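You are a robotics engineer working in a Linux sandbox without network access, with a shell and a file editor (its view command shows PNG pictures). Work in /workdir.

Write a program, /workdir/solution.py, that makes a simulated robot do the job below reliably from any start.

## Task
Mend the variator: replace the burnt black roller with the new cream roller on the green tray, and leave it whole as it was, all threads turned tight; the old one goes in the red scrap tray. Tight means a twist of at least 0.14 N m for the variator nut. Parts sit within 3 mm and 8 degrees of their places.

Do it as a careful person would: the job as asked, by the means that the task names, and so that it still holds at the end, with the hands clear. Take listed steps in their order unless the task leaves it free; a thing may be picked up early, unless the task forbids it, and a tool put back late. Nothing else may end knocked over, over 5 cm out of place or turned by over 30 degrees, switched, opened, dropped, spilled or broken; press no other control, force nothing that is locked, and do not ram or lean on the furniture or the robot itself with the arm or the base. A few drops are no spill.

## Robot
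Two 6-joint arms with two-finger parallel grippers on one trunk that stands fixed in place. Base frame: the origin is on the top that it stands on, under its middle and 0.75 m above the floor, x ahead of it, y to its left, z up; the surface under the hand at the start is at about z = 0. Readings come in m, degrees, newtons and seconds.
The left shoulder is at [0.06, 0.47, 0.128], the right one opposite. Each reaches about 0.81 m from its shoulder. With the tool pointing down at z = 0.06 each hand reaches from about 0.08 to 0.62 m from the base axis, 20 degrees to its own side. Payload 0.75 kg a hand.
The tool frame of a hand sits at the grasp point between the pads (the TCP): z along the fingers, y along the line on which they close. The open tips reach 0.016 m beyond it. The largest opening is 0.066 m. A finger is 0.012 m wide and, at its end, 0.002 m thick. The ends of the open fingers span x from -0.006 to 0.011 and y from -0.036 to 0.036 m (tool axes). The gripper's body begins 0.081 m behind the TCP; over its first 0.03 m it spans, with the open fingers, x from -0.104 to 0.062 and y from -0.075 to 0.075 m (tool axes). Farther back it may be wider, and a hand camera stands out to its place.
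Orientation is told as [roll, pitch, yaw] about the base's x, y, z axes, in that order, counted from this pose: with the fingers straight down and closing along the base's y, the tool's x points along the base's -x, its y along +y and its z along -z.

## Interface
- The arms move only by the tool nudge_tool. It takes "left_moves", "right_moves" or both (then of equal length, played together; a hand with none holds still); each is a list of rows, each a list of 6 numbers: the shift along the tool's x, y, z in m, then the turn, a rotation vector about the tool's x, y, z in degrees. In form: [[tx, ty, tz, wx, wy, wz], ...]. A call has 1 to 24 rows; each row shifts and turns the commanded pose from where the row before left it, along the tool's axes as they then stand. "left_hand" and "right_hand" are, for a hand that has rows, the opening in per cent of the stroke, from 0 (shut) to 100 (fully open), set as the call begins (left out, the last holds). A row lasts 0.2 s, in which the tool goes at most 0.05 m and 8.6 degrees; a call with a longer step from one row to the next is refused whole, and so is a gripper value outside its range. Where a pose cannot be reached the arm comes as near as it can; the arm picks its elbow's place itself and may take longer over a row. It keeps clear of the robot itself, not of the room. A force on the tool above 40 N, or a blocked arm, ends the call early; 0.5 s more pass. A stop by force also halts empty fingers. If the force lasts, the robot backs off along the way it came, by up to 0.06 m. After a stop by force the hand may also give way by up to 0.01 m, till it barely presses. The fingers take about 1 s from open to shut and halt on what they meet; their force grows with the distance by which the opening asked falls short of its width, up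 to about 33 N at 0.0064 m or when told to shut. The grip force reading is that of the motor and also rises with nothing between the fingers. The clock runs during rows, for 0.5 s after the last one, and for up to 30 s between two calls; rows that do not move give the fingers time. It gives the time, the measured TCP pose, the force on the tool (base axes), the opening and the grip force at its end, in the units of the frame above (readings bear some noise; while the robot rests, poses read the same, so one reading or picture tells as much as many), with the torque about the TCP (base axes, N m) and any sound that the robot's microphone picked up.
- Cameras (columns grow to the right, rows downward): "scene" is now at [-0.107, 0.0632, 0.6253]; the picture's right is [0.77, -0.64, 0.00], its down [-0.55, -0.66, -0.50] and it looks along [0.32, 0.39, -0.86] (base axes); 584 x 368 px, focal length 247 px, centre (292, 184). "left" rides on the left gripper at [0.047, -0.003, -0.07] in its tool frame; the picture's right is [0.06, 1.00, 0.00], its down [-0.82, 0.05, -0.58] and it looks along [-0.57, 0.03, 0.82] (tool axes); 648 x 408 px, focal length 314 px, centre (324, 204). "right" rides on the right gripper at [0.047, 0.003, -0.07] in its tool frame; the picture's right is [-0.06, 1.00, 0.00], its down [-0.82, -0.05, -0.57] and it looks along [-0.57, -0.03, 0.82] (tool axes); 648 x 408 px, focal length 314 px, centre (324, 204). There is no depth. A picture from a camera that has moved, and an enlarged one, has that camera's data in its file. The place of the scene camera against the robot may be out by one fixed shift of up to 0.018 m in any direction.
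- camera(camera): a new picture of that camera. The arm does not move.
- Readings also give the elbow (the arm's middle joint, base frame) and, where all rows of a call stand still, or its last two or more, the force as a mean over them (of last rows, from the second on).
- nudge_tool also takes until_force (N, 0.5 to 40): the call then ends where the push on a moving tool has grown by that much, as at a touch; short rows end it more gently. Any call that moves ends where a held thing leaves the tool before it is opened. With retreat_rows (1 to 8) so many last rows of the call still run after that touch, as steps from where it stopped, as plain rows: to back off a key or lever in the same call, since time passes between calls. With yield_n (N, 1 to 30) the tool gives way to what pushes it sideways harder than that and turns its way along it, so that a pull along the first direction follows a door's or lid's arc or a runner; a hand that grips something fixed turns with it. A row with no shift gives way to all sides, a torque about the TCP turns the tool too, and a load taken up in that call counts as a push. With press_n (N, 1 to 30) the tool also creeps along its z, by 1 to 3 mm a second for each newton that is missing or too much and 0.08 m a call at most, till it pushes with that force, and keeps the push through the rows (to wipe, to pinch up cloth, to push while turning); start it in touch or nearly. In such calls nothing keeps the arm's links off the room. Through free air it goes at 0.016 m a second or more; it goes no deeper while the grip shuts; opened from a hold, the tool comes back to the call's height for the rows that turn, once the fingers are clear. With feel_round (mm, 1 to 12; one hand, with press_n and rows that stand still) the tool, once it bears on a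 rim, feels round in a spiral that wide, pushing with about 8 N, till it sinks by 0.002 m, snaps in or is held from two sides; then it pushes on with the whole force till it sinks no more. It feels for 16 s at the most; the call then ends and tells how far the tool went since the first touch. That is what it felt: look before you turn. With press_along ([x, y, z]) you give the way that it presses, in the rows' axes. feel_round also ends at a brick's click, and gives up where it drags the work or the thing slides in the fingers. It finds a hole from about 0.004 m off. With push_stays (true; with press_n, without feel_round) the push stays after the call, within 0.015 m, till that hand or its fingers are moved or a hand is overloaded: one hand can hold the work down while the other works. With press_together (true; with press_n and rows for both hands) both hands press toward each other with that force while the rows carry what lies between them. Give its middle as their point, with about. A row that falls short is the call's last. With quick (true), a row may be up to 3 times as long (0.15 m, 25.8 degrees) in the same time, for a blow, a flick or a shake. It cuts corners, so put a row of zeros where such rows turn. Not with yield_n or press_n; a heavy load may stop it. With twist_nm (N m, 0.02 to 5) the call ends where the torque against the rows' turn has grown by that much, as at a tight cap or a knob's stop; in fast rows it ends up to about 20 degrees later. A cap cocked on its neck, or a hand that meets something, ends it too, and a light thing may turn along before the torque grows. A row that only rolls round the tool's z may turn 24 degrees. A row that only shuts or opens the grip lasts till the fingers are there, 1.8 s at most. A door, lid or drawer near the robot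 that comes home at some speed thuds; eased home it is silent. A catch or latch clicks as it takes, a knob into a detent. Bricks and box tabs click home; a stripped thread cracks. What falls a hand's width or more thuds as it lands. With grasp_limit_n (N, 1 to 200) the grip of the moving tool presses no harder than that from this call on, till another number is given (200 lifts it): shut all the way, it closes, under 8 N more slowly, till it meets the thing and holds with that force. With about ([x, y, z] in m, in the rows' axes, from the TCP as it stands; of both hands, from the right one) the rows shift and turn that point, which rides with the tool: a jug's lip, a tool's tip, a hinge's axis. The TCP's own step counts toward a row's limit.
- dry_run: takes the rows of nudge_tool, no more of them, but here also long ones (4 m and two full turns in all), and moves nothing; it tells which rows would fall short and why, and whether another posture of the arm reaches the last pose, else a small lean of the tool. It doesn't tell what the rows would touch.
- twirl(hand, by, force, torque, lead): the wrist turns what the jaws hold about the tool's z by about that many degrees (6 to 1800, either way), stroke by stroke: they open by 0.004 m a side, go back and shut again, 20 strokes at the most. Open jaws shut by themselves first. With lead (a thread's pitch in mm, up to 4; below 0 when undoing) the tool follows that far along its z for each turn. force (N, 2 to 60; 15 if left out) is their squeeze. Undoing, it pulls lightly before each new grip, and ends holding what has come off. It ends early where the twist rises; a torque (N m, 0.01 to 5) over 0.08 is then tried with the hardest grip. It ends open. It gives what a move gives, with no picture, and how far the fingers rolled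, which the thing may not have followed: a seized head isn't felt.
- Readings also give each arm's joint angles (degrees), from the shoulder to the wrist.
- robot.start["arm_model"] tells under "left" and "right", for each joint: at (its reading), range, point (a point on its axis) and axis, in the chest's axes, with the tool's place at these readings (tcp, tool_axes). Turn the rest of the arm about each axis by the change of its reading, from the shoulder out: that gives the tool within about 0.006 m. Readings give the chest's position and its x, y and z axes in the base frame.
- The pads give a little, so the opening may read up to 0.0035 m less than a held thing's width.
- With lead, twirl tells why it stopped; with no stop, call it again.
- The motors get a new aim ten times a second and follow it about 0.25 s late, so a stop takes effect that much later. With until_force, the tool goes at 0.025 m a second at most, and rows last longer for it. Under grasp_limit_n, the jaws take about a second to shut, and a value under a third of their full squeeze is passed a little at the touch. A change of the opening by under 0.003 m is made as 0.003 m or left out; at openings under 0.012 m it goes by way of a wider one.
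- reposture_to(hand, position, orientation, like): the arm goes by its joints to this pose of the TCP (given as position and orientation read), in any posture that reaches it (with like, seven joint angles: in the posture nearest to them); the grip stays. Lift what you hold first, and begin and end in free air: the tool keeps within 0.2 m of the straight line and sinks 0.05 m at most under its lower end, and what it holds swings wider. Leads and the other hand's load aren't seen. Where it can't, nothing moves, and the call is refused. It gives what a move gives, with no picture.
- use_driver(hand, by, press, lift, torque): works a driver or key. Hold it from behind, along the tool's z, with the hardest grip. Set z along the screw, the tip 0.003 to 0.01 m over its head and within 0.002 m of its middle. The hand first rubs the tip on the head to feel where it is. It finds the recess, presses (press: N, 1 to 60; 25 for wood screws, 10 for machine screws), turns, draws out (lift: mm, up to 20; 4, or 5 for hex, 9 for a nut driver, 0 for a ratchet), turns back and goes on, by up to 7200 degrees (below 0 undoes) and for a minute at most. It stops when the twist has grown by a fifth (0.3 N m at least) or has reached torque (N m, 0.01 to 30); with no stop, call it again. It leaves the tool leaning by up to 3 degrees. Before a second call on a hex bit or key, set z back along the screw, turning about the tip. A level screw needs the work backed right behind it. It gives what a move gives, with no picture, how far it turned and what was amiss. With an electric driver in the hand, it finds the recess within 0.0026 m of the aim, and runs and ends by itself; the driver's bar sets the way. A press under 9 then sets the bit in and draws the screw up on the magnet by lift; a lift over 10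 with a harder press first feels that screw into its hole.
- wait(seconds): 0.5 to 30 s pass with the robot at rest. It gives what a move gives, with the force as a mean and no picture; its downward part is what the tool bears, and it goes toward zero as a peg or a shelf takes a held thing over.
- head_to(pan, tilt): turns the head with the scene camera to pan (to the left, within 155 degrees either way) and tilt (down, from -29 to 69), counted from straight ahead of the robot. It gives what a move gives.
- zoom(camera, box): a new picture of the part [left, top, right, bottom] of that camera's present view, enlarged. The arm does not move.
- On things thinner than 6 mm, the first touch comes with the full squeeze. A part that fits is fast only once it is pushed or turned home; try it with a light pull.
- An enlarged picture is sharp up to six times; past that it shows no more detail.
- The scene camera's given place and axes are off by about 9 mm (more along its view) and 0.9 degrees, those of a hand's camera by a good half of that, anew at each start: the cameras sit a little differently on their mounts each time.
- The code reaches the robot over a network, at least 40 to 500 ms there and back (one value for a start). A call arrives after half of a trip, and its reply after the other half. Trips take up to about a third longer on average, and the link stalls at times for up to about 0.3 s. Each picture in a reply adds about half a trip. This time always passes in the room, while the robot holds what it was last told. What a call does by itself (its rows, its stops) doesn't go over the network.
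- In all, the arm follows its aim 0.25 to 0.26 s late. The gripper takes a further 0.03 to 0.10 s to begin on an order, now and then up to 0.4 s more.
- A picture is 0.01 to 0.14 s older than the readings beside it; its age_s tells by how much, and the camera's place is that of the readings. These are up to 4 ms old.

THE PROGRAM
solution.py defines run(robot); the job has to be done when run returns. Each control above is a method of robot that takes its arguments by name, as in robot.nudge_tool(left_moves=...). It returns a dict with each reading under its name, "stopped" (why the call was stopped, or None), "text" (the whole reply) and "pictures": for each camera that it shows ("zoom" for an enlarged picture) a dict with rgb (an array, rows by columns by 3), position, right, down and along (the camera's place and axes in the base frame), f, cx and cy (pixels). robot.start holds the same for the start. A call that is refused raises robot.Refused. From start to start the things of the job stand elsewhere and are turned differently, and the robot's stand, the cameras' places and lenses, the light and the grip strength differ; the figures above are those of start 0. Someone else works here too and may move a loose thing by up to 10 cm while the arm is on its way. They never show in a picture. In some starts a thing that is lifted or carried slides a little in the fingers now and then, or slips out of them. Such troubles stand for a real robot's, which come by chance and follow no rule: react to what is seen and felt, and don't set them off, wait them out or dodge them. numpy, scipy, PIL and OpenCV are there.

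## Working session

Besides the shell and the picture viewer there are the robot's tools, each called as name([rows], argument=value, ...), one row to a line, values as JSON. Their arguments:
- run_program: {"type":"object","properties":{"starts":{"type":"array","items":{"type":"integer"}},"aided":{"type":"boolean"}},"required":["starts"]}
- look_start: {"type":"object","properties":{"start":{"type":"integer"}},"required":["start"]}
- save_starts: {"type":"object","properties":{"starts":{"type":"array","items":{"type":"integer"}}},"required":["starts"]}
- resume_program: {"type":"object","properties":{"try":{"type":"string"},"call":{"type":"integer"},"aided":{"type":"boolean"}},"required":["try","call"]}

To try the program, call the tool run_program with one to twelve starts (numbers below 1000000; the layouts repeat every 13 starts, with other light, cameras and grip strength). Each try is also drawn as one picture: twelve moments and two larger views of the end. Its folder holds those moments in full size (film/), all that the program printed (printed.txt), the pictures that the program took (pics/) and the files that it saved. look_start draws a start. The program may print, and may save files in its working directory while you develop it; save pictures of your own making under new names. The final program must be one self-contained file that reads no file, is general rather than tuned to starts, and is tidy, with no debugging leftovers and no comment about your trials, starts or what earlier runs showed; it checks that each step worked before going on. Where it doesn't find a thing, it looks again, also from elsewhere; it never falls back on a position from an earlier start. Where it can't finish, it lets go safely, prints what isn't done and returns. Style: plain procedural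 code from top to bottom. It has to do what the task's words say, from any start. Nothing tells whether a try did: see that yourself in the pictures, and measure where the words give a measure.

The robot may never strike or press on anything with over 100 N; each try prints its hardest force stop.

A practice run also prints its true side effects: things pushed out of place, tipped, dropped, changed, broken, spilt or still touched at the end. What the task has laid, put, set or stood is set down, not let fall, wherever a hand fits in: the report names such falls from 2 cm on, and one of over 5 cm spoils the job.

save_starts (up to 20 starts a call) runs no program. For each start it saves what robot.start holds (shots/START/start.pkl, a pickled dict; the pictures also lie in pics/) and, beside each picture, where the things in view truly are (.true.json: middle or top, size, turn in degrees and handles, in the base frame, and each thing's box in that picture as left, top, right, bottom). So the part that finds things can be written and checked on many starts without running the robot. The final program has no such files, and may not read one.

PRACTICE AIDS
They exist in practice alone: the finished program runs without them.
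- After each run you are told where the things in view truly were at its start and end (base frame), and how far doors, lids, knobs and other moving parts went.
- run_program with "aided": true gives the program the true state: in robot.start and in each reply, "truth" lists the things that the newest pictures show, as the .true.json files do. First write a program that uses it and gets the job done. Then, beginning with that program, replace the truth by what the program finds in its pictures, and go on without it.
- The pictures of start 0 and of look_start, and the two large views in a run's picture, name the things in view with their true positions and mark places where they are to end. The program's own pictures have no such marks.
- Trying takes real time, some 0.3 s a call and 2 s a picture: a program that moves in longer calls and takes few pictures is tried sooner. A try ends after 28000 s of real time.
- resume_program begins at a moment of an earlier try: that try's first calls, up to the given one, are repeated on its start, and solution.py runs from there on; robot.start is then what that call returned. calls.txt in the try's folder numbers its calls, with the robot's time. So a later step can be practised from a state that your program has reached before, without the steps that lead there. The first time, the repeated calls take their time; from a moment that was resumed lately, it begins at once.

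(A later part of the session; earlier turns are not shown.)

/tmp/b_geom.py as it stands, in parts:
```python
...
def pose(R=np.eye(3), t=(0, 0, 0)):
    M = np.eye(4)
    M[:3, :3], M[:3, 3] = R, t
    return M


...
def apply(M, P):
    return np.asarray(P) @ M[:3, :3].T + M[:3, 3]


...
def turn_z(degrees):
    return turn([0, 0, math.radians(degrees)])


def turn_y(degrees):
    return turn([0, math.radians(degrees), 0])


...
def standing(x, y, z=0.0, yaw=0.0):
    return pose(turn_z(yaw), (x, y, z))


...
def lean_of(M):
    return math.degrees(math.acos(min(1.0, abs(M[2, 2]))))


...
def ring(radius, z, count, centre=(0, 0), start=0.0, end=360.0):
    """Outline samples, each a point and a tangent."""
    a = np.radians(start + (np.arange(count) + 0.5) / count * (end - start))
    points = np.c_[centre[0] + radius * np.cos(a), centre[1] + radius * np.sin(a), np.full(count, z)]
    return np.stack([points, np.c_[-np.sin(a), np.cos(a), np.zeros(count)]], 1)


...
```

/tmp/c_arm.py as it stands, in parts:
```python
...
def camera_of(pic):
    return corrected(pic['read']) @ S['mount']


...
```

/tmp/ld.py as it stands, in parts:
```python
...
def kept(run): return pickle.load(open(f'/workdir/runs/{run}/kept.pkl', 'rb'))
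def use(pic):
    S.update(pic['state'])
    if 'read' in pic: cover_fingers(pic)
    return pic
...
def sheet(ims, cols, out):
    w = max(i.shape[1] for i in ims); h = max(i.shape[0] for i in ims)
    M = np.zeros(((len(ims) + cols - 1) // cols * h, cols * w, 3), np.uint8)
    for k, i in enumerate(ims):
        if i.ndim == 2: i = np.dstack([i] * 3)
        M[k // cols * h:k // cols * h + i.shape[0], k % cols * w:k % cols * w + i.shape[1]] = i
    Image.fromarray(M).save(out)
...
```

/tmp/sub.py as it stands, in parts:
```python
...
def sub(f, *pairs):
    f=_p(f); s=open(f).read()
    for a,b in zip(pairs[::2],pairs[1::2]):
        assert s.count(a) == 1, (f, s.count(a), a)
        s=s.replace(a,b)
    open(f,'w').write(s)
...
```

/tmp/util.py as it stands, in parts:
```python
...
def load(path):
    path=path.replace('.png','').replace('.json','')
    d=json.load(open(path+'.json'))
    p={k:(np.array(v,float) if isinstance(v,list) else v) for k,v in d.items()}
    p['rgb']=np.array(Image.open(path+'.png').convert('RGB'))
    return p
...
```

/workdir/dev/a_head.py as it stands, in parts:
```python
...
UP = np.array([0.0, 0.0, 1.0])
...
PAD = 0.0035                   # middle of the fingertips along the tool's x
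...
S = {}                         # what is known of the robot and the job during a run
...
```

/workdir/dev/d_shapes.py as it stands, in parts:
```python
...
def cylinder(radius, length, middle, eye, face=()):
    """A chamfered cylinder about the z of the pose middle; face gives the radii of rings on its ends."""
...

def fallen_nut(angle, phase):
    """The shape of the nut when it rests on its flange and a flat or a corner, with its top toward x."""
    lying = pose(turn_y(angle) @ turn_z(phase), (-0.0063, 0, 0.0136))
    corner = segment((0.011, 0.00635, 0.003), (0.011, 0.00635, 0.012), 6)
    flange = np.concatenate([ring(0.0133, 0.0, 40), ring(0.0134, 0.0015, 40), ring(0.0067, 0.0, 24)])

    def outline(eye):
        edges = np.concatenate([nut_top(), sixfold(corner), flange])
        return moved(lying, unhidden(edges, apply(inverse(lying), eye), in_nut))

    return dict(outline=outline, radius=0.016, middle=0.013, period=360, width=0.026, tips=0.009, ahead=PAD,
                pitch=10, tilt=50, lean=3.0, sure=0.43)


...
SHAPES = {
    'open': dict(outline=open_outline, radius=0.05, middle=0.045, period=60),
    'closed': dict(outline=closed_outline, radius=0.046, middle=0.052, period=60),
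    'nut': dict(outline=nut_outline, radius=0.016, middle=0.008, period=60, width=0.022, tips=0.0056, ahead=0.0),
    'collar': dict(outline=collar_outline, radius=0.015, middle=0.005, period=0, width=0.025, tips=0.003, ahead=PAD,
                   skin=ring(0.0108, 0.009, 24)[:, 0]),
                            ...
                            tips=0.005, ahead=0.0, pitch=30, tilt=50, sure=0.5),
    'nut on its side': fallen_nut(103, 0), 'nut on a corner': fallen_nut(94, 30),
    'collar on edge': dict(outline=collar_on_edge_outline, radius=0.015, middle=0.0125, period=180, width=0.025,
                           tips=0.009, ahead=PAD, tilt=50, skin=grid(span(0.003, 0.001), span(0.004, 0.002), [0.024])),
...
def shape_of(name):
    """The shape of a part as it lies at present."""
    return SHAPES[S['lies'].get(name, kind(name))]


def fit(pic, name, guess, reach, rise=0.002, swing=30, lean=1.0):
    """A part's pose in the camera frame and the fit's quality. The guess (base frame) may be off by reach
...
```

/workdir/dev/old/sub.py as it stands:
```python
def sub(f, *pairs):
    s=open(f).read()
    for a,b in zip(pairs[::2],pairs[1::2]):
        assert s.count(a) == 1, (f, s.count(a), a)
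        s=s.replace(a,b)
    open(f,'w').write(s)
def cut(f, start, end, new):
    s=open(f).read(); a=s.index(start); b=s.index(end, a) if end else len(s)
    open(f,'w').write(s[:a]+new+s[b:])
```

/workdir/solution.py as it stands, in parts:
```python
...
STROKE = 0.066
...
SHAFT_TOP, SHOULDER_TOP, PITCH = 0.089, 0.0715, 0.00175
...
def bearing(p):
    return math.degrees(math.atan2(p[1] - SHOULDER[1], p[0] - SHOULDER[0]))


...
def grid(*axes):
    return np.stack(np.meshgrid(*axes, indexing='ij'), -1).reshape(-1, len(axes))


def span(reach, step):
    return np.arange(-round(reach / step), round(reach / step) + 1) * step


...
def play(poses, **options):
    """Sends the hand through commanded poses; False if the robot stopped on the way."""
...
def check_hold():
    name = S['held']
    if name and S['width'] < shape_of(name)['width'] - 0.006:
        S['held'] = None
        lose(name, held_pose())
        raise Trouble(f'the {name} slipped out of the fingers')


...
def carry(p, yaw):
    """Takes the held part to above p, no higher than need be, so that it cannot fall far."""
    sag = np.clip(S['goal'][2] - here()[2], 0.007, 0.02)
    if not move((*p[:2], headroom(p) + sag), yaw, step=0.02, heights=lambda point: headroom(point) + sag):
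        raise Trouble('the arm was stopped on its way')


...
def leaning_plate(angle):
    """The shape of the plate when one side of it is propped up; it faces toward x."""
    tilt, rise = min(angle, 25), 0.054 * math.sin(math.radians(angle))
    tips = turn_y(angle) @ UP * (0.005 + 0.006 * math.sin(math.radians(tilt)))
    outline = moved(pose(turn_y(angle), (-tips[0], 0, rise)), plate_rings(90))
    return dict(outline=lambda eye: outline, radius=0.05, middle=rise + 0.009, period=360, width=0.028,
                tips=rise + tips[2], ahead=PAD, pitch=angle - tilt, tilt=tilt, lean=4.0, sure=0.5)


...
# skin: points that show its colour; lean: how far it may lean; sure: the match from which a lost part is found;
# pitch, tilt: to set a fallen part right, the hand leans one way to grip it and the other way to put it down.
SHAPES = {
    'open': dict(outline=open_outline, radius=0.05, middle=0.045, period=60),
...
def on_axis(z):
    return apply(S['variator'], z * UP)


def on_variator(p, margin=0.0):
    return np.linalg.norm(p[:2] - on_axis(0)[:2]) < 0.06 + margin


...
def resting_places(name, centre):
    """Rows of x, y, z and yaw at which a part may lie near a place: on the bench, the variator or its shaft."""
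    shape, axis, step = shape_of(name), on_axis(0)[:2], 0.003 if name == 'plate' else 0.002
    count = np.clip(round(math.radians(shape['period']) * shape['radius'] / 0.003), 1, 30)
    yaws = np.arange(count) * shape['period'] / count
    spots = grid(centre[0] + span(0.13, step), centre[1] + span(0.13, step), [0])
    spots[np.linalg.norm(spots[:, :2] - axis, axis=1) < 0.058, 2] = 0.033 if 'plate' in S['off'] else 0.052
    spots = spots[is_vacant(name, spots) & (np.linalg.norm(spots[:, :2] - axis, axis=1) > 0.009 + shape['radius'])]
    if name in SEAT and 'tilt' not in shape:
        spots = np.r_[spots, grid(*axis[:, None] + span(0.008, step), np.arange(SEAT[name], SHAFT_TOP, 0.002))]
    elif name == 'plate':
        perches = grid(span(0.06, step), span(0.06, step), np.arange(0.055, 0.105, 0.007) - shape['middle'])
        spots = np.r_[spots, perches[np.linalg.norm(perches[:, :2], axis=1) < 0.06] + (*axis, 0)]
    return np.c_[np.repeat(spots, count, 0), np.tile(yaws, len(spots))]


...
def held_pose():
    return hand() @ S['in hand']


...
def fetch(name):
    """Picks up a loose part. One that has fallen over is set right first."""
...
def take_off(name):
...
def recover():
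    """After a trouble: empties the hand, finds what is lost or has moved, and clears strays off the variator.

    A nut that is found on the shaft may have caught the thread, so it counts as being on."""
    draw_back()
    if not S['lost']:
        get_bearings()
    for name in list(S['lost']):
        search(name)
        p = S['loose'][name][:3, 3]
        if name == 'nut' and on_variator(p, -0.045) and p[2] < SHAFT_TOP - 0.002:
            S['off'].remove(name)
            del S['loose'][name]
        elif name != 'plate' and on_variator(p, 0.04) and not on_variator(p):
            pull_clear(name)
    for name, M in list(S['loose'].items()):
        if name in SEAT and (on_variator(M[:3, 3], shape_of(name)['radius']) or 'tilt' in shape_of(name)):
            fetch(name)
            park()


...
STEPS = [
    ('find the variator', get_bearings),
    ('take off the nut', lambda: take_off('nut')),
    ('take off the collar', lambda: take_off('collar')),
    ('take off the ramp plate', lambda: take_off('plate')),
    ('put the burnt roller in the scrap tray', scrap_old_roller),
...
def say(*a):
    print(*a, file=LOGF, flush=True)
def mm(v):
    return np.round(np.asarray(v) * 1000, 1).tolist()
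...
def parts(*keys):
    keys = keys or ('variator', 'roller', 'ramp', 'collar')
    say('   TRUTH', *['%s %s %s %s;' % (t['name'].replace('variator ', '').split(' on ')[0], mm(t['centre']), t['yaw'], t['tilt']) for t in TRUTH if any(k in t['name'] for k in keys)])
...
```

```bash
cd /workdir && ls runs/059_start129/pics/*.png | sed 's/.*\///' | sort -n | sed -n '14,40p' | tr '\n' ' '; cat dev/ld.py dev/dbg.py; cat dev/showfit.py
```

```text
074_zoom.png 088_zoom.png 100_zoom.png 112_zoom.png 123_zoom.png 126_scene.png 127_left.png 133_left.png 134_zoom.png 135_zoom.png 136_zoom.png 137_zoom.png 138_zoom.png 139_zoom.png 140_zoom.png 142_zoom.png 143_zoom.png 144_zoom.png 145_zoom.png 146_zoom.png 148_zoom.png 152_zoom.png 154_zoom.png 156_left.png 157_zoom.png 158_zoom.png 159_zoom.png """loads the final-program parts into this namespace for offline use"""
import pickle, json, sys, time
for _f in ('a_head', 'b_geom', 'c_arm', 'd_shapes', 'e_find'):
    try: exec(open(f'/workdir/dev/{_f}.py').read())
    except FileNotFoundError: pass
from PIL import Image
def log(r): pass
def say(*a): pass
def keep(p): pass
def fitted(*a): pass
def mm(v): return np.round(np.asarray(v) * 1000, 1).tolist()
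def start(n): return pickle.load(open(f'/workdir/shots/{n}/start.pkl', 'rb'))
def true(n, cam='scene'): return {t['name']: t for t in json.load(open(f'/workdir/shots/{n}/pics/000_{cam}.true.json'))['things']}
def kept(run): return pickle.load(open(f'/workdir/runs/{run}/kept.pkl', 'rb'))
def use(pic):
    S.update(pic['state'])
    if 'read' in pic: cover_fingers(pic)
    return pic
def tr(pic, name): return [t for t in pic['truth'] if t['name'] == name]
def sheet(ims, cols, out):
    w = max(i.shape[1] for i in ims); h = max(i.shape[0] for i in ims)
    M = np.zeros(((len(ims) + cols - 1) // cols * h, cols * w, 3), np.uint8)
    for k, i in enumerate(ims):
        if i.ndim == 2: i = np.dstack([i] * 3)
        M[k // cols * h:k // cols * h + i.shape[0], k % cols * w:k % cols * w + i.shape[1]] = i
    Image.fromarray(M).save(out)
def draw(pic, uvs, scale=1, text=None):
    im = cv2.resize(np.ascontiguousarray(pic['rgb']), None, fx=scale, fy=scale, interpolation=cv2.INTER_AREA if scale < 1 else cv2.INTER_CUBIC)
    for uv, col in zip(uvs, [(0, 255, 0), (255, 255, 0), (255, 0, 255), (0, 255, 255)] * 9):
        for u, v in uv:
            if abs(u) < 5000 and abs(v) < 5000: cv2.circle(im, (int(round(u * scale * 16 - 8)), int(round(v * scale * 16 - 8))), 12, col, -1, cv2.LINE_AA, 4)
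    if text: cv2.putText(im, text, (2, 12), 0, 0.45, (255, 255, 0), 1, cv2.LINE_AA)
    return im
def overlay(pic, items, scale=1, text=None): return draw(pic, [trace(pic, M, o)[0] for M, o in items], scale, text)

# ---- development helpers
import pickle, time, base64, zlib, copy, traceback
LOGF = open('log.txt', 'w')
KEPT = []
MARKS = {}
CALLS = [0]
class Counted:
    def __init__(self, robot):
        self._r = robot
        self.start, self.Refused = robot.start, robot.Refused
    def __getattr__(self, name):
        f = getattr(self._r, name)
        def g(*a, **k):
            CALLS[0] += 1
            r = f(*a, **k)
            if 'truth' in r: TRUTH[:] = r['truth']
            return r
        return g
TRUTH = []
def say(*a):
    print(*a, file=LOGF, flush=True)
def mm(v):
    return np.round(np.asarray(v) * 1000, 1).tolist()
def extra(r):
    return [l[:400] for l in r['text'].split('\n') if not l.startswith(('left_', 'right_', 'chest', 'head', 'clock', 'left joints'))]
MOVES = []
def log(r):
    MOVES.append(dict(clock=r['clock'], aim=S['aim'], read=S['read'], q=r['left_joint angles'], F=r['left_wrist_force'], T=r['left_wrist_torque'], stopped=r['stopped']))
    say('  #%d t=%.1f' % (CALLS[0], r['clock']), 'at', mm(here()), 'slack', mm(S['goal'] - here()), 'yaw %.1f/%.1f' % (S['yaw'], wrap(yaw_of(hand() @ pose(POINT_DOWN)) - S['yaw'])), 'lean %.1f' % lean_of(hand()), 'F', r['left_wrist_force'], 'Tz', r['left_wrist_torque'][2], 'w', r['left_gripper_width'], r['left_grip_force'], *extra(r))
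def keep(pic):
    pic['index'] = len(KEPT)
    KEPT.append(dict({k: v for k, v in pic.items() if k != 'covered'}, state={k: S[k] for k in ('error', 'rise', 'mount')}, clock=S['reply']['clock'], truth=list(TRUTH), call=CALLS[0]))
    say('  PIC', pic['index'], '#%d' % CALLS[0])
def plain(v):
        return {k: plain(x) for k, x in v.items() if not isinstance(k, tuple) and k not in ('robot', 'pictures', 'truth')}
    return v
def mark(name):
    MARKS[name] = (CALLS[0], copy.deepcopy(plain(S)))
    say('MARK', name, CALLS[0])
def dump():
    pickle.dump(MOVES, open('moves.pkl', 'wb'))
    pickle.dump(KEPT, open('kept.pkl', 'wb'))
    pickle.dump(MARKS, open('marks.pkl', 'wb'))
def restore(robot):
    if not RESUME:
        return None
    name, CALLS[0], state = pickle.loads(zlib.decompress(base64.b64decode(RESUME)))
    S.clear(); S.update(dict(lies={}, turned={}, pitch=0.0, mistaken=[], pocket=None), **state, robot=robot)
    if 'half shade' in S: S['cream'] = S['half shade'] / 0.41
    TRUTH[:] = robot.start.get('truth', [])
    if 'left_position' in robot.start:
        note(robot.start)
    return name
def truth(name):
    for t in TRUTH:
        if t['name'] == name:
            return t
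def parts(*keys):
    keys = keys or ('variator', 'roller', 'ramp', 'collar')
    say('   TRUTH', *['%s %s %s %s;' % (t['name'].replace('variator ', '').split(' on ')[0], mm(t['centre']), t['yaw'], t['tilt']) for t in TRUTH if any(k in t['name'] for k in keys)])
FITS = []
def fitted(pic, name, M, q, guess):
    W = camera_of(pic) @ M
    FITS.append(dict(pic=pic['index'], name=name, M=M, q=q, guess=guess, way=S['lies'].get(name, kind(name))))
    say('  FIT', name, mm(W[:3, 3]), 'off', mm(W[:3, 3] - guess[:3, 3]), 'yaw %.1f lean %.1f q %.2f' % (yaw_of(W), lean_of(W), q))
# python dev/showfit.py RUN minq name [first pic] [last pic]
exec(open('/workdir/dev/ld.py').read())
run=sys.argv[1]; K=kept(run); F=pickle.load(open(f'/workdir/runs/{run}/fits.pkl','rb'))
S['nut sizes']=[0.987]
ims=[]
for f in F:
    if f['q']>=float(sys.argv[2]) and sys.argv[3] in f['name'] and int(sys.argv[4])<=f['pic']<=int(sys.argv[5]):
        p=use(K[f['pic']]); sh=SHAPES[f.get('way',f['name'].split()[-1])]
        ims.append(overlay(p,[(f['M'],sh['outline'](inverse(f['M'])[:3,3]))],0.65,'%d %s %.2f'%(f['pic'],f.get('way',''),f['q'])))
sheet(ims[:12],3,'/tmp/s.png'); print(len(ims))
```

```bash
cd /workdir && python - <<'E'
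exec(open('/workdir/dev/ld.py').read())
K=kept('059_start129')
sheet([K[i]['rgb'] for i in (17,18,30,16)],2,'/tmp/s.png')
E
```

```text
(no output)
```

View /tmp/s.png

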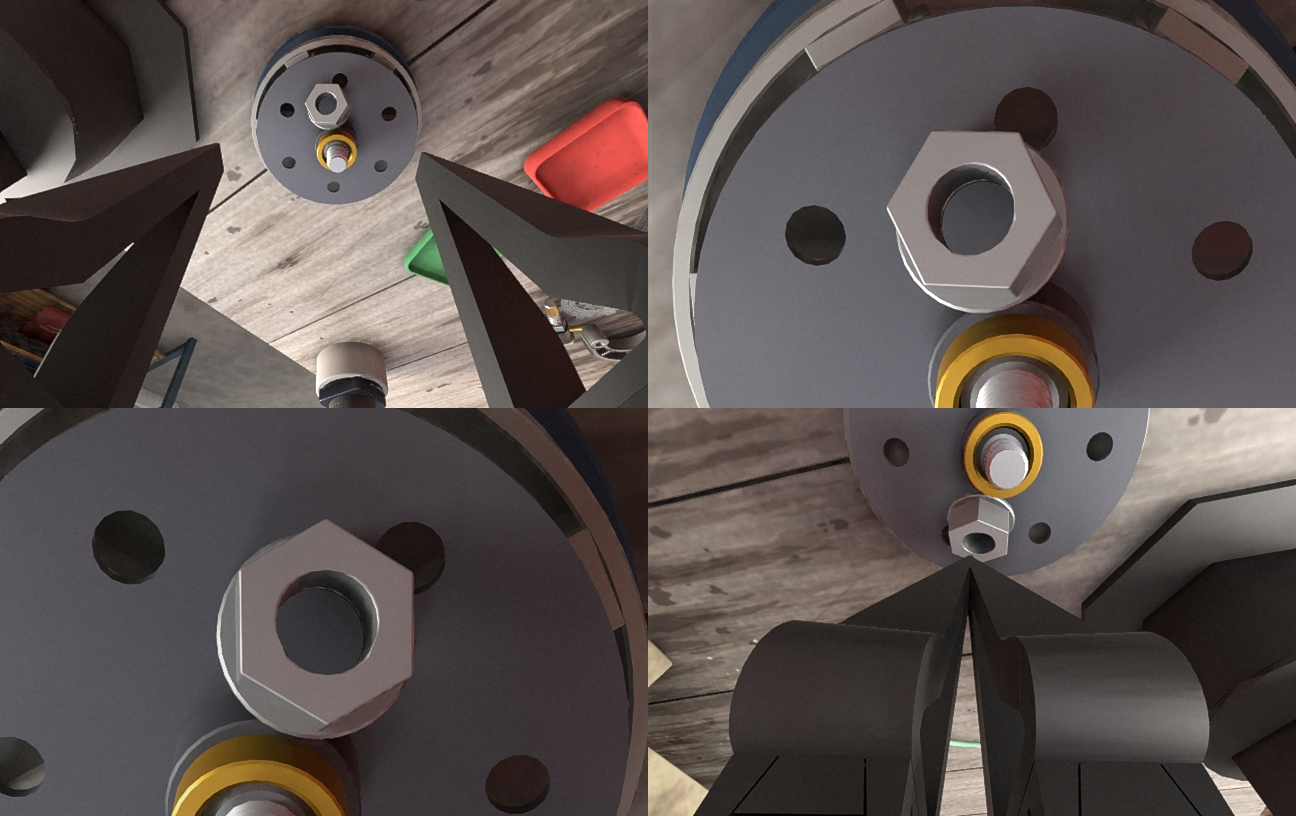

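```bash
cd /workdir/dev && cat sub.py && python - <<'E'
exec(open('/workdir/dev/sub.py').read())
sub('d_shapes', '''def fallen_nut(angle, phase):
    """The shape of the nut when it rests on its flange and a flat or a corner, with its top toward x."""
    lying = pose(turn_y(angle) @ turn_z(phase), (-0.0063, 0, 0.0136))
''', '''def leaning_nut(angle, phase, **shape):
    """The shape of the nut when it rests on the edge of its flange, with its top toward x."""
    sine = math.sin(math.radians(angle))
    lying = pose(turn_y(angle) @ turn_z(phase), (-0.0065 * sine, 0, 0.0138 * sine))
''', '''    return dict(outline=outline, radius=0.016, middle=0.013, period=360, width=0.026, tips=0.009, ahead=PAD,
                pitch=10, tilt=50, lean=3.0, sure=0.43)
''', '''    return dict(shape, outline=outline, radius=0.016, middle=0.013, period=360, width=0.026, tips=0.009 * sine,
                ahead=PAD, tilt=min(angle, 50))


def leaning_collar(angle):
    """The shape of the collar when one side of it is propped up; it faces toward x."""
    rise = 0.0125 * math.sin(math.radians(angle)) + 0.0045 * math.cos(math.radians(angle))
    middle = pose(turn_y(angle), rise * UP)
    return dict(outline=lambda eye: cylinder(0.0125, 0.009, middle, eye, (0.0097,)), radius=0.015, middle=rise,
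                period=360, width=0.025, tips=rise - 0.005, ahead=PAD, tilt=angle, lean=10.0,
                skin=apply(middle, ring(0.0108, 0.0045, 24)[:, 0]))
''', '''    'nut on its side': fallen_nut(103, 0), 'nut on a corner': fallen_nut(94, 30),
''', '''    'nut on its side': leaning_nut(103, 0, pitch=10, lean=3.0, sure=0.43),
    'nut on a corner': leaning_nut(94, 30, pitch=10, lean=3.0, sure=0.43),
    'nut askew': leaning_nut(22, 0, lean=12.0, sure=0.5), 'nut aslant': leaning_nut(26, 30, lean=12.0, sure=0.5),
    'collar askew': leaning_collar(22), 'collar aslant': leaning_collar(45),
''')
E
cd /workdir; python dev/t24.py '059_start129:take off the nut!0:nut:3'
```

```text
import os
def _p(f): return f if os.path.exists(f) else f'/workdir/dev/{f}.py'
def sub(f, *pairs):
    f=_p(f); s=open(f).read()
    for a,b in zip(pairs[::2],pairs[1::2]):
        assert s.count(a) == 1, (f, s.count(a), a)
        s=s.replace(a,b)
    open(f,'w').write(s)
def cut(f, start, end, new):
    f=_p(f); s=open(f).read(); a=s.index(start); b=s.index(end, a) if end else len(s)
    open(f,'w').write(s[:a]+new+s[b:])
059_start129 17 hand [217.1, 338.1, 173.7] 15s [([219.0, 339.0, 64.0], 28)]
    0.76 nut aslant 0 [214.2, 331.6, 68.4] 83 4.9
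    0.76 nut askew 0 [214.2, 332.7, 72.2] 49 9.9
    0.72 nut 0 [214.5, 333.3, 64.0] 51 0.6
059_start129 33 hand [215.8, 339.7, 173.6] 15s [([219.0, 339.0, 64.0], 28)]
    0.85 nut askew 0 [213.0, 331.6, 64.9] 55 7.0
    0.83 nut aslant 0 [213.2, 331.4, 64.3] 82 6.4
    0.59 nut upside down 0 [211.4, 329.8, 67.3] 0 0.7
059_start129 47 hand [251.1, 368.8, 178.3] 15s [([219.0, 339.0, 64.0], 28)]
    0.80 nut on its side 1 [130.9, 319.6, 14.2] -28 2.6
    0.79 nut askew 0 [216.9, 332.4, 69.3] 51 10.8
    0.77 nut aslant 0 [216.8, 331.5, 66.9] 83 7.5
```

```bash
cd /workdir && cat > dev/t25.py <<'E'
# upright nut / collar pictures: how well do the leaning shapes match them?
exec(open('/workdir/dev/ld.py').read()); exec(open('/workdir/dev/f_job.py').read())
import glob
for run in sys.argv[1:]:
    K=kept(run); F=pickle.load(open(f'/workdir/runs/{run}/fits.pkl','rb'))
    call,st=list(pickle.load(open(f'/workdir/runs/{run}/marks.pkl','rb')).values())[-1]
    done=set()
    for f in F:
        if f['name'] in ('nut','collar') and f['way']==f['name'] and f['q']>0.55 and f['guess'][2,3]<0.01 and sum(d==f['name'] for d,_ in done)<2:
            done.add((f['name'],f['pic']))
            S.clear(); S.update(st); pic=use(K[f['pic']]); name=f['name']; W=camera_of(pic)@f['M']; out=[]
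            for way in SHAPES:
                if way.startswith(name) and ('askew' in way or 'aslant' in way):
                    S['lies'][name]=way; best=(0,0)
                    for yaw in range(0,360,45):
                        M,q=fit(pic,name,standing(*W[:3,3],yaw),0.005,0.008,15,3.0); V=camera_of(pic)@M
                        best=max(best,(round(q-0.04*max(lean_of(V)-max(3,shape_of(name).get('lean',0)),0),2),round(lean_of(V))))
                    out.append((way,best))
            print(run,f['pic'],name,'%.2f'%f['q'],out,flush=True)
E
python dev/t25.py 059_start124 059_start125 059_start126 & python dev/t25.py 059_start127 059_start128 059_start130; wait
```

```text
059_start124 15 nut 0.85 [('nut askew', (0.38, 12)), ('nut aslant', (0.31, 4))]
059_start127 15 nut 0.71 [('nut askew', (0.29, 8)), ('nut aslant', (0.29, 2))]
059_start124 19 collar 0.78 [('collar askew', (0.5, 2)), ('collar aslant', (0.48, 2))]
059_start127 19 collar 0.84 [('collar askew', (0.47, 4)), ('collar aslant', (0.49, 2))]
059_start124 48 collar 0.81 [('collar askew', (0.55, 2)), ('collar aslant', (0.51, 1))]
059_start127 48 collar 0.88 [('collar askew', (0.6, 1)), ('collar aslant', (0.53, 2))]
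059_start124 54 nut 0.82 [('nut askew', (0.3, 8)), ('nut aslant', (0.33, 3))]
059_start127 54 nut 0.77 [('nut askew', (0.34, 9)), ('nut aslant', (0.3, 4))]
059_start125 15 nut 0.80 [('nut askew', (0.41, 12)), ('nut aslant', (0.33, 3))]
059_start128 15 nut 0.71 [('nut askew', (0.38, 11)), ('nut aslant', (0.35, 3))]
059_start125 19 collar 0.72 [('collar askew', (0.52, 2)), ('collar aslant', (0.49, 5))]
059_start128 19 collar 0.79 [('collar askew', (0.51, 1)), ('collar aslant', (0.48, 1))]
059_start128 48 collar 0.83 [('collar askew', (0.53, 7)), ('collar aslant', (0.54, 3))]
059_start125 48 collar 0.73 [('collar askew', (0.49, 0)), ('collar aslant', (0.48, 1))]
059_start128 54 nut 0.73 [('nut askew', (0.41, 6)), ('nut aslant', (0.33, 2))]
059_start125 54 nut 0.84 [('nut askew', (0.39, 7)), ('nut aslant', (0.33, 2))]
059_start130 15 nut 0.72 [('nut askew', (0.37, 8)), ('nut aslant', (0.32, 2))]
059_start126 15 nut 0.75 [('nut askew', (0.38, 14)), ('nut aslant', (0.34, 3))]
059_start130 19 collar 0.83 [('collar askew', (0.47, 1)), ('collar aslant', (0.46, 5))]
059_start126 19 collar 0.81 [('collar askew', (0.5, 1)), ('collar aslant', (0.48, 5))]
059_start130 48 collar 0.82 [('collar askew', (0.5, 2)), ('collar aslant', (0.49, 1))]
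059_start126 48 collar 0.84 [('collar askew', (0.58, 1)), ('collar aslant', (0.48, 4))]
059_start126 54 nut 0.75 [('nut askew', (0.36, 14)), ('nut aslant', (0.34, 1))]
059_start130 54 nut 0.75 [('nut askew', (0.44, 14)), ('nut aslant', (0.32, 1))]
```

```bash
cd /workdir/dev && python - <<'E'
exec(open('/workdir/dev/sub.py').read())
sub('d_shapes', '''    'nut askew': leaning_nut(22, 0, lean=12.0, sure=0.5), 'nut aslant': leaning_nut(26, 30, lean=12.0, sure=0.5),
''', '''    'nut askew': leaning_nut(22, 0, lean=12.0, perch=0.012),
    'nut aslant': leaning_nut(26, 30, lean=12.0, perch=0.012),
''', '''ahead=PAD, tilt=angle, lean=10.0,
''', '''ahead=PAD, tilt=angle, lean=10.0, perch=0.014,
''', '''tilt=tilt, lean=4.0, sure=0.5)''', '''tilt=tilt, lean=4.0, sure=0.5, perch=0.06)''',
'''# pitch, tilt: to set a fallen part right, the hand leans one way to grip it and the other way to put it down.
''', '''# pitch, tilt: to set a fallen part right, the hand leans one way to grip it and the other way to put it down;
# perch: how far from the shaft it may hang on it.
''')
sub('f_job', '''    elif name == 'plate':
        perches = grid(span(0.06, step), span(0.06, step), np.arange(0.055, 0.105, 0.007) - shape['middle'])
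        spots = np.r_[spots, perches[np.linalg.norm(perches[:, :2], axis=1) < 0.06] + (*axis, 0)]
''', '''    elif 'perch' in shape:
        perches = grid(*[span(shape['perch'], step)] * 2, np.arange(0.055, 0.105, 0.007) - shape['middle'])
        spots = np.r_[spots, perches[np.linalg.norm(perches[:, :2], axis=1) < shape['perch']] + (*axis, 0)]
''')
sub('h_run', '''        if name == 'nut' and on_variator(p, -0.045) and p[2] < SHAFT_TOP - 0.002:
''', '''        if shape_of(name) is SHAPES['nut'] and on_variator(p, -0.045) and p[2] < SHAFT_TOP - 0.002:
''')
E
cat > x12.py <<'E'
# drops the nut and the collar over the variator on purpose (development only)
import random
def drop_step(name, k):
    tried = []
    def step():
        take_off(name)
        if tried:
            return
        rng = random.Random(int(S['variator'][0, 3] * 1e9) + k)
        fetch(name)
        p = on_axis(0) + turn_z(rng.uniform(0, 360))[:, 0] * rng.uniform(0.002, 0.03)
        carry(p, bearing(p) + rng.uniform(-90, 90))
        tried.append(1)
        say('DROP', name, mm(held_pose()[:3, 3] - on_axis(0)))
        play([S['aim']] * 2, left_hand=100 * (S['width'] + 0.006) / STROKE)
        play([S['aim']] * 4, left_hand=0)
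        parts()
        check_hold()
    return (f'drop {name} {k}', step)
STEPS[:] = STEPS[:2] + [drop_step('nut', k) for k in range(4)] + STEPS[2:3] + [drop_step('collar', k) for k in range(4)] + STEPS[-1:]
E
cd /workdir; cat dev/mk.py; python dev/mk.py a_head b_geom c_arm d_shapes e_find f_job h_run dbg z_dev x12 && python -c "import ast;ast.parse(open('solution.py').read())"
```

```text
"""mk.py files... [-r run mark]: builds solution.py"""
import sys, pickle, zlib, base64
a = sys.argv[1:]; res = None
if '-r' in a:
    i = a.index('-r'); run, name = a[i + 1:i + 3]; a = a[:i]
    n, st = pickle.load(open(f'/workdir/runs/{run}/marks.pkl', 'rb'))[name]
    res = base64.b64encode(zlib.compress(pickle.dumps((name, n, st)))).decode()
    print('resume', run, 'call', n, 'size', len(res))
src = ''.join(open(f'/workdir/dev/{f}.py').read() + '\n' for f in a)
open('/workdir/solution.py', 'w').write(src + f'\nRESUME = {res!r}\n')
```

run_program(starts=[129,125,126,127,128,130], aided=true)

```text
start 129: the program ran to its end; ended at 1588 s after 1399 calls; force stops 0; side effects: none; picture: runs/060_start129/film.png
truly, at the start (base frame, m): variator pulley on its stand middle [0.208, 0.314, 0.045], turned -40.0 degrees; cream roller middle [0.219, 0.117, 0.014], turned -151.0 degrees; ramp plate middle [0.208, 0.314, 0.057], turned -40.0 degrees; variator nut middle [0.208, 0.314, 0.08], turned -40.0 degrees; scrap top [0.357, 0.148, 0.004], turned -80.0 degrees; clutch pressure plate middle [0.49, -0.328, 0.017], turned -80.0 degrees; cardboard scrap middle [0.53, -0.541, 0.001], turned -90.0 degrees; blue flat screwdriver middle [0.545, -0.361, 0.009], turned 93.0 degrees; worn brake shoe middle [0.475, -0.31, 0.013], turned 38.0 degrees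; emery stick middle [0.394, -0.27, 0.003], turned 8.0 degrees; green wire middle [0.461, 0.581, 0.078]; gear lever middle [0.629, -0.365, 0.026], turned -88.0 degrees; primary gear middle [0.666, -0.446, 0.059], turned -12.0 degrees; starter motor middle [0.661, -0.363, 0.036], turned -117.0 degrees; clutch plate middle [0.618, -0.29, 0.039], turned -72.0 degrees; steel brake shoe middle [0.517, 0.22, 0.051], turned 45.0 degrees
truly, at the end (base frame, m): variator pulley on its stand middle [0.204, 0.314, 0.045], turned -43.0 degrees; cream roller middle [0.238, 0.325, 0.04], turned 17.0 degrees; cream roller middle [0.219, 0.117, 0.014], turned -151.0 degrees; ramp plate middle [0.204, 0.315, 0.057], turned -43.0 degrees; spacer collar middle [0.157, 0.401, 0.005], turned 26.0 degrees; variator nut middle [0.157, 0.197, 0.007], turned -105.0 degrees; scrap top [0.357, 0.148, 0.004], turned -80.0 degrees; clutch pressure plate middle [0.49, -0.328, 0.017], turned -80.0 degrees; cardboard scrap middle [0.53, -0.541, 0.001], turned -90.0 degrees; blue flat screwdriver middle [0.545, -0.361, 0.009], turned 93.0 degrees; worn brake shoe middle [0.475, -0.31, 0.013], turned 38.0 degrees; emery stick middle [0.394, -0.27, 0.003], turned 8.0 degrees; green wire middle [0.461, 0.581, 0.078]; gear lever middle [0.629, -0.365, 0.026], turned -88.0 degrees; primary gear middle [0.666, -0.446, 0.059], turned -12.0 degrees; starter motor middle [0.661, -0.363, 0.036], turned -117.0 degrees
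Could not take off the nut yet: the nut slipped out of the fingers
Could not drop nut 0 yet: the nut slipped out of the fingers
Could not drop nut 0 yet: the nut is not where it was
Could not drop nut 1 yet: the nut slipped out of the fingers
Could not drop nut 2 yet: the nut slipped out of the fingers
Could not drop nut 3 yet: the nut slipped out of the fingers
Could not drop collar 0 yet: the collar slipped out of the fingers
Could not drop collar 0 yet: it found no way there; nothing moved
Could not drop collar 1 yet: the arm was stopped on its way
Could not drop collar 1 yet: the arm was stopped on its way
Could not drop collar 1 yet: the arm was stopped on its way
Could not drop collar 1 yet: the arm was stopped on its way
Could not drop collar 1 yet: the arm was stopped on its way
Could not drop collar 1 yet: the arm was stopped on its way
Could not drop collar 1 yet: the arm was stopped on its way
GAVE UP

start 125: the program ran to its end; ended at 1142 s after 970 calls; force stops 0; side effects: none; picture: runs/060_start125/film.png
truly, at the start (base frame, m): variator pulley on its stand middle [0.138, 0.31, 0.045], turned -72.0 degrees; cream roller middle [0.19, 0.104, 0.014], turned 167.0 degrees; ramp plate middle [0.138, 0.31, 0.057], turned -72.0 degrees; variator nut middle [0.138, 0.31, 0.08], turned -72.0 degrees; scrap top [0.334, 0.153, 0.004], turned -82.0 degrees; clutch pressure plate middle [0.49, -0.328, 0.017], turned -80.0 degrees; cardboard scrap middle [0.53, -0.541, 0.001], turned -90.0 degrees; blue flat screwdriver middle [0.545, -0.361, 0.009], turned 93.0 degrees; green wire middle [0.461, 0.581, 0.078]; worn brake shoe middle [0.475, -0.31, 0.013], turned 38.0 degrees; emery stick middle [0.394, -0.27, 0.003], turned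 8.0 degrees; gear lever middle [0.629, -0.365, 0.026], turned -88.0 degrees; primary gear middle [0.666, -0.446, 0.059], turned -12.0 degrees; starter motor middle [0.661, -0.363, 0.036], turned -117.0 degrees; clutch plate middle [0.618, -0.29, 0.039], turned -72.0 degrees; float bowl middle [0.425, -0.187, 0.018], turned -120.0 degrees
truly, at the end (base frame, m): variator pulley on its stand middle [0.138, 0.31, 0.045], turned -72.0 degrees; cream roller middle [0.19, 0.104, 0.014], turned 167.0 degrees; ramp plate middle [0.138, 0.31, 0.057], turned -72.0 degrees; spacer collar middle [0.075, 0.175, 0.005], turned 0.0 degrees; variator nut middle [0.258, 0.269, 0.007], turned 43.0 degrees; scrap top [0.334, 0.153, 0.004], turned -82.0 degrees; clutch pressure plate middle [0.49, -0.328, 0.017], turned -80.0 degrees; cardboard scrap middle [0.53, -0.541, 0.001], turned -90.0 degrees; green wire middle [0.461, 0.581, 0.078]; blue flat screwdriver middle [0.545, -0.361, 0.009], turned 93.0 degrees; worn brake shoe middle [0.475, -0.31, 0.013], turned 38.0 degrees; emery stick middle [0.394, -0.27, 0.003], turned 8.0 degrees; gear lever middle [0.629, -0.365, 0.026], turned -88.0 degrees; primary gear middle [0.666, -0.446, 0.059], turned -12.0 degrees; starter motor middle [0.661, -0.363, 0.036], turned -117.0 degrees; clutch plate middle [0.618, -0.29, 0.039], turned -72.0 degrees
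Could not drop nut 0 yet: the nut slipped out of the fingers
Could not drop nut 1 yet: the nut slipped out of the fingers
Could not drop nut 2 yet: the nut slipped out of the fingers
Could not drop nut 3 yet: the nut slipped out of the fingers
Could not drop collar 0 yet: the collar slipped out of the fingers
Could not drop collar 1 yet: the collar slipped out of the fingers
Could not drop collar 2 yet: the collar slipped out of the fingers
Could not drop collar 3 yet: the collar slipped out of the fingers
DONE

start 126: the program ran to its end; ended at 1534 s after 955 calls; force stops 0; side effects: none; picture: runs/060_start126/film.png
truly, at the start (base frame, m): variator pulley on its stand middle [0.283, 0.322, 0.045], turned -55.0 degrees; cream roller middle [0.231, 0.112, 0.014], turned -166.0 degrees; ramp plate middle [0.283, 0.322, 0.057], turned -55.0 degrees; variator nut middle [0.283, 0.322, 0.08], turned -55.0 degrees; scrap top [0.354, 0.161, 0.004], turned -90.0 degrees; clutch pressure plate middle [0.49, -0.328, 0.017], turned -80.0 degrees; cardboard scrap middle [0.53, -0.541, 0.001], turned -90.0 degrees; blue flat screwdriver middle [0.545, -0.361, 0.009], turned 93.0 degrees; worn brake shoe middle [0.475, -0.31, 0.013], turned 38.0 degrees; emery stick middle [0.394, -0.27, 0.003], turned 8.0 degrees; gear lever middle [0.629, -0.365, 0.026], turned -88.0 degrees; primary gear middle [0.666, -0.446, 0.059], turned -12.0 degrees; starter motor middle [0.661, -0.363, 0.036], turned -117.0 degrees; clutch plate middle [0.618, -0.29, 0.039], turned -72.0 degrees; float bowl middle [0.425, -0.187, 0.018], turned -120.0 degrees; finned cylinder middle [0.688, -0.445, 0.022], turned 105.0 degrees
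truly, at the end (base frame, m): variator pulley on its stand middle [0.283, 0.322, 0.045], turned -55.0 degrees; cream roller middle [0.231, 0.112, 0.014], turned -166.0 degrees; ramp plate middle [0.283, 0.322, 0.057], turned -54.0 degrees; spacer collar middle [0.297, 0.191, 0.005], turned 123.0 degrees; variator nut middle [0.193, 0.235, 0.007], turned 37.0 degrees; scrap top [0.356, 0.161, 0.004], turned -92.0 degrees; clutch pressure plate middle [0.49, -0.328, 0.017], turned -80.0 degrees; cardboard scrap middle [0.53, -0.541, 0.001], turned -90.0 degrees; blue flat screwdriver middle [0.545, -0.361, 0.009], turned 93.0 degrees; worn brake shoe middle [0.475, -0.31, 0.013], turned 38.0 degrees; emery stick middle [0.394, -0.27, 0.003], turned 8.0 degrees; gear lever middle [0.629, -0.365, 0.026], turned -88.0 degrees; primary gear middle [0.666, -0.446, 0.059], turned -12.0 degrees; starter motor middle [0.661, -0.363, 0.036], turned -117.0 degrees; clutch plate middle [0.618, -0.29, 0.039], turned -72.0 degrees; float bowl middle [0.425, -0.187, 0.018], turned -120.0 degrees
truly, parts that move: idle screw turns from 0 (shut) to 1440 (open) degrees: -0 at the start, -0 to -0 on the way, -0 at the end; air screw turns from 0 (shut) to 1440 (open) degrees: -0 at the start, -0 to -0 on the way, -0 at the end
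Could not drop nut 0 yet: the nut slipped out of the fingers
Could not drop nut 1 yet: the nut slipped out of the fingers
Could not drop nut 2 yet: the nut slipped out of the fingers
Could not drop nut 3 yet: the nut slipped out of the fingers
Could not drop collar 0 yet: the collar slipped out of the fingers
Could not drop collar 1 yet: the collar slipped out of the fingers
Could not drop collar 2 yet: the collar slipped out of the fingers
Could not drop collar 3 yet: something is above the collar
Could not drop collar 3 yet: something is above the collar
Could not drop collar 3 yet: something is above the collar
Could not drop collar 3 yet: something is above the collar
Could not drop collar 3 yet: something is above the collar
Could not drop collar 3 yet: something is above the collar
Could not drop collar 3 yet: something is above the collar
GAVE UP

start 127: the program ran to its end; ended at 619 s after 417 calls; force stops 0; side effects: none; picture: runs/060_start127/film.png
truly, at the start (base frame, m): variator pulley on its stand middle [0.18, 0.317, 0.045], turned -77.0 degrees; cream roller middle [0.208, 0.111, 0.014], turned -165.0 degrees; ramp plate middle [0.18, 0.317, 0.057], turned -77.0 degrees; variator nut middle [0.18, 0.317, 0.08], turned -77.0 degrees; scrap top [0.325, 0.141, 0.004], turned 177.0 degrees; clutch pressure plate middle [0.49, -0.328, 0.017], turned -80.0 degrees; cardboard scrap middle [0.53, -0.541, 0.001], turned -90.0 degrees; blue flat screwdriver middle [0.545, -0.361, 0.009], turned 93.0 degrees; worn brake shoe middle [0.475, -0.31, 0.013], turned 38.0 degrees; emery stick middle [0.394, -0.27, 0.003], turned 8.0 degrees; gear lever middle [0.629, -0.365, 0.026], turned -88.0 degrees; primary gear middle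 [0.666, -0.446, 0.059], turned -12.0 degrees; green wire middle [0.461, 0.581, 0.078]; starter motor middle [0.661, -0.363, 0.036], turned -117.0 degrees; clutch plate middle [0.618, -0.29, 0.039], turned -72.0 degrees; float bowl middle [0.425, -0.187, 0.018], turned -120.0 degrees
truly, at the end (base frame, m): variator pulley on its stand middle [0.18, 0.317, 0.045], turned -77.0 degrees; cream roller middle [0.207, 0.342, 0.04], turned 43.0 degrees; cream roller middle [0.146, 0.328, 0.04], turned 163.0 degrees; cream roller middle [0.208, 0.111, 0.014], turned -165.0 degrees; ramp plate middle [0.18, 0.317, 0.057], turned -77.0 degrees; spacer collar middle [0.18, 0.317, 0.069], turned -77.0 degrees; variator nut middle [0.194, 0.488, 0.012], turned -64.0 degrees; scrap top [0.325, 0.141, 0.004], turned 177.0 degrees; clutch pressure plate middle [0.49, -0.328, 0.017], turned -80.0 degrees; cardboard scrap middle [0.53, -0.541, 0.001], turned -90.0 degrees; blue flat screwdriver middle [0.545, -0.361, 0.009], turned 93.0 degrees; worn brake shoe middle [0.475, -0.31, 0.013], turned 38.0 degrees; emery stick middle [0.394, -0.27, 0.003], turned 8.0 degrees; gear lever middle [0.629, -0.365, 0.026], turned -88.0 degrees; primary gear middle [0.666, -0.446, 0.059], turned -12.0 degrees; green wire middle [0.461, 0.581, 0.078]
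truly, parts that move: choke lever turns from 0 (shut) to 45 (open) degrees: -0 at the start, -0 to -0 on the way, -0 at the end
Could not drop nut 0 yet: the nut slipped out of the fingers
Could not drop nut 0 yet: it found no way there; nothing moved
Could not drop nut 0 yet: it found no way there; nothing moved
Could not drop nut 0 yet: it found no way there; nothing moved
Could not drop nut 0 yet: it found no way there; nothing moved
Could not drop nut 0 yet: it found no way there; nothing moved
Could not drop nut 0 yet: it found no way there; nothing moved
GAVE UP

start 128: the program ran to its end; ended at 1524 s after 1210 calls; force stops 0; side effects: none; picture: runs/060_start128/film.png
truly, at the start (base frame, m): variator pulley on its stand middle [0.202, 0.303, 0.045], turned -103.0 degrees; cream roller middle [0.23, 0.087, 0.014], turned -168.0 degrees; ramp plate middle [0.202, 0.303, 0.057], turned -103.0 degrees; variator nut middle [0.202, 0.303, 0.08], turned -103.0 degrees; scrap top [0.353, 0.156, 0.004], turned -97.0 degrees; clutch pressure plate middle [0.49, -0.328, 0.017], turned -80.0 degrees; cardboard scrap middle [0.53, -0.541, 0.001], turned -90.0 degrees; blue flat screwdriver middle [0.545, -0.361, 0.009], turned 93.0 degrees; worn brake shoe middle [0.475, -0.31, 0.013], turned 38.0 degrees; emery stick middle [0.394, -0.27, 0.003], turned 8.0 degrees; green wire middle [0.461, 0.581, 0.078]; gear lever middle [0.629, -0.365, 0.026], turned -88.0 degrees; primary gear middle [0.666, -0.446, 0.059], turned -12.0 degrees; steel brake shoe middle [0.517, 0.22, 0.051], turned 45.0 degrees; starter motor middle [0.661, -0.363, 0.036], turned -117.0 degrees; clutch plate middle [0.618, -0.29, 0.039], turned -72.0 degrees
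truly, at the end (base frame, m): variator pulley on its stand middle [0.202, 0.303, 0.045], turned -103.0 degrees; cream roller middle [0.23, 0.087, 0.014], turned -168.0 degrees; ramp plate middle [0.202, 0.304, 0.057], turned -103.0 degrees; spacer collar middle [0.29, 0.392, 0.005], turned -60.0 degrees; variator nut middle [0.062, 0.3, 0.007], turned 20.0 degrees; scrap top [0.353, 0.156, 0.004], turned -97.0 degrees; clutch pressure plate middle [0.49, -0.328, 0.017], turned -80.0 degrees; cardboard scrap middle [0.53, -0.541, 0.001], turned -90.0 degrees; blue flat screwdriver middle [0.545, -0.361, 0.009], turned 93.0 degrees; worn brake shoe middle [0.475, -0.31, 0.013], turned 38.0 degrees; emery stick middle [0.394, -0.27, 0.003], turned 8.0 degrees; green wire middle [0.461, 0.581, 0.078]; gear lever middle [0.629, -0.365, 0.026], turned -88.0 degrees; primary gear middle [0.666, -0.446, 0.059], turned -12.0 degrees; steel brake shoe middle [0.517, 0.22, 0.051], turned 45.0 degrees; starter motor middle [0.661, -0.363, 0.036], turned -117.0 degrees
Could not drop nut 0 yet: the nut slipped out of the fingers
Could not drop nut 1 yet: the nut slipped out of the fingers
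Could not drop nut 2 yet: the nut slipped out of the fingers
Could not drop nut 3 yet: the nut slipped out of the fingers
Could not drop collar 0 yet: the collar slipped out of the fingers
Could not drop collar 1 yet: the collar slipped out of the fingers
Could not drop collar 2 yet: the collar slipped out of the fingers
Could not drop collar 3 yet: the collar slipped out of the fingers
DONE

start 130: the program ran to its end; ended at 1846 s after 1370 calls; force stops 0; side effects: none; picture: runs/060_start130/film.png
truly, at the start (base frame, m): variator pulley on its stand middle [0.315, 0.287, 0.045], turned -69.0 degrees; cream roller middle [0.209, 0.096, 0.014], turned -172.0 degrees; ramp plate middle [0.315, 0.287, 0.057], turned -69.0 degrees; variator nut middle [0.315, 0.287, 0.08], turned -69.0 degrees; scrap top [0.326, 0.139, 0.004], turned -93.0 degrees; clutch pressure plate middle [0.49, -0.328, 0.017], turned -80.0 degrees; cardboard scrap middle [0.53, -0.541, 0.001], turned -90.0 degrees; blue flat screwdriver middle [0.545, -0.361, 0.009], turned 93.0 degrees; worn brake shoe middle [0.475, -0.31, 0.013], turned 38.0 degrees; emery stick middle [0.394, -0.27, 0.003], turned 8.0 degrees; gear lever middle [0.629, -0.365, 0.026], turned -88.0 degrees; primary gear middle [0.666, -0.446, 0.059], turned -12.0 degrees; starter motor middle [0.661, -0.363, 0.036], turned -117.0 degrees; clutch plate middle [0.618, -0.29, 0.039], turned -72.0 degrees; float bowl middle [0.425, -0.187, 0.018], turned -120.0 degrees; finned cylinder middle [0.688, -0.445, 0.022], turned 105.0 degrees
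truly, at the end (base frame, m): variator pulley on its stand middle [0.315, 0.287, 0.045], turned -69.0 degrees; cream roller middle [0.209, 0.096, 0.014], turned -172.0 degrees; ramp plate middle [0.315, 0.287, 0.057], turned -69.0 degrees; spacer collar middle [0.259, 0.398, 0.005], turned -63.0 degrees; variator nut middle [0.237, 0.189, 0.007], turned 93.0 degrees; scrap top [0.326, 0.139, 0.004], turned -93.0 degrees; clutch pressure plate middle [0.49, -0.328, 0.017], turned -80.0 degrees; cardboard scrap middle [0.53, -0.541, 0.001], turned -90.0 degrees; blue flat screwdriver middle [0.545, -0.361, 0.009], turned 93.0 degrees; worn brake shoe middle [0.475, -0.31, 0.013], turned 38.0 degrees; emery stick middle [0.394, -0.27, 0.003], turned 8.0 degrees; gear lever middle [0.629, -0.365, 0.026], turned -88.0 degrees; primary gear middle [0.666, -0.446, 0.059], turned -12.0 degrees; starter motor middle [0.661, -0.363, 0.036], turned -117.0 degrees; clutch plate middle [0.618, -0.29, 0.039], turned -72.0 degrees; float bowl middle [0.425, -0.187, 0.018], turned -120.0 degrees
Could not take off the nut yet: the nut slipped out of the fingers
Could not take off the nut yet: the nut slipped out of the fingers
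Could not drop nut 0 yet: the nut slipped out of the fingers
Could not drop nut 1 yet: the nut slipped out of the fingers
Could not drop nut 2 yet: the nut slipped out of the fingers
Could not drop nut 2 yet: the nut slipped out of the fingers
Could not drop nut 3 yet: the nut slipped out of the fingers
Could not drop nut 3 yet: the nut slipped out of the fingers
Could not drop nut 3 yet: the nut is not where it was
Could not drop collar 0 yet: the collar slipped out of the fingers
Could not drop collar 1 yet: the collar slipped out of the fingers
Could not drop collar 2 yet: the collar slipped out of the fingers
Could not drop collar 3 yet: the collar slipped out of the fingers
DONE
```

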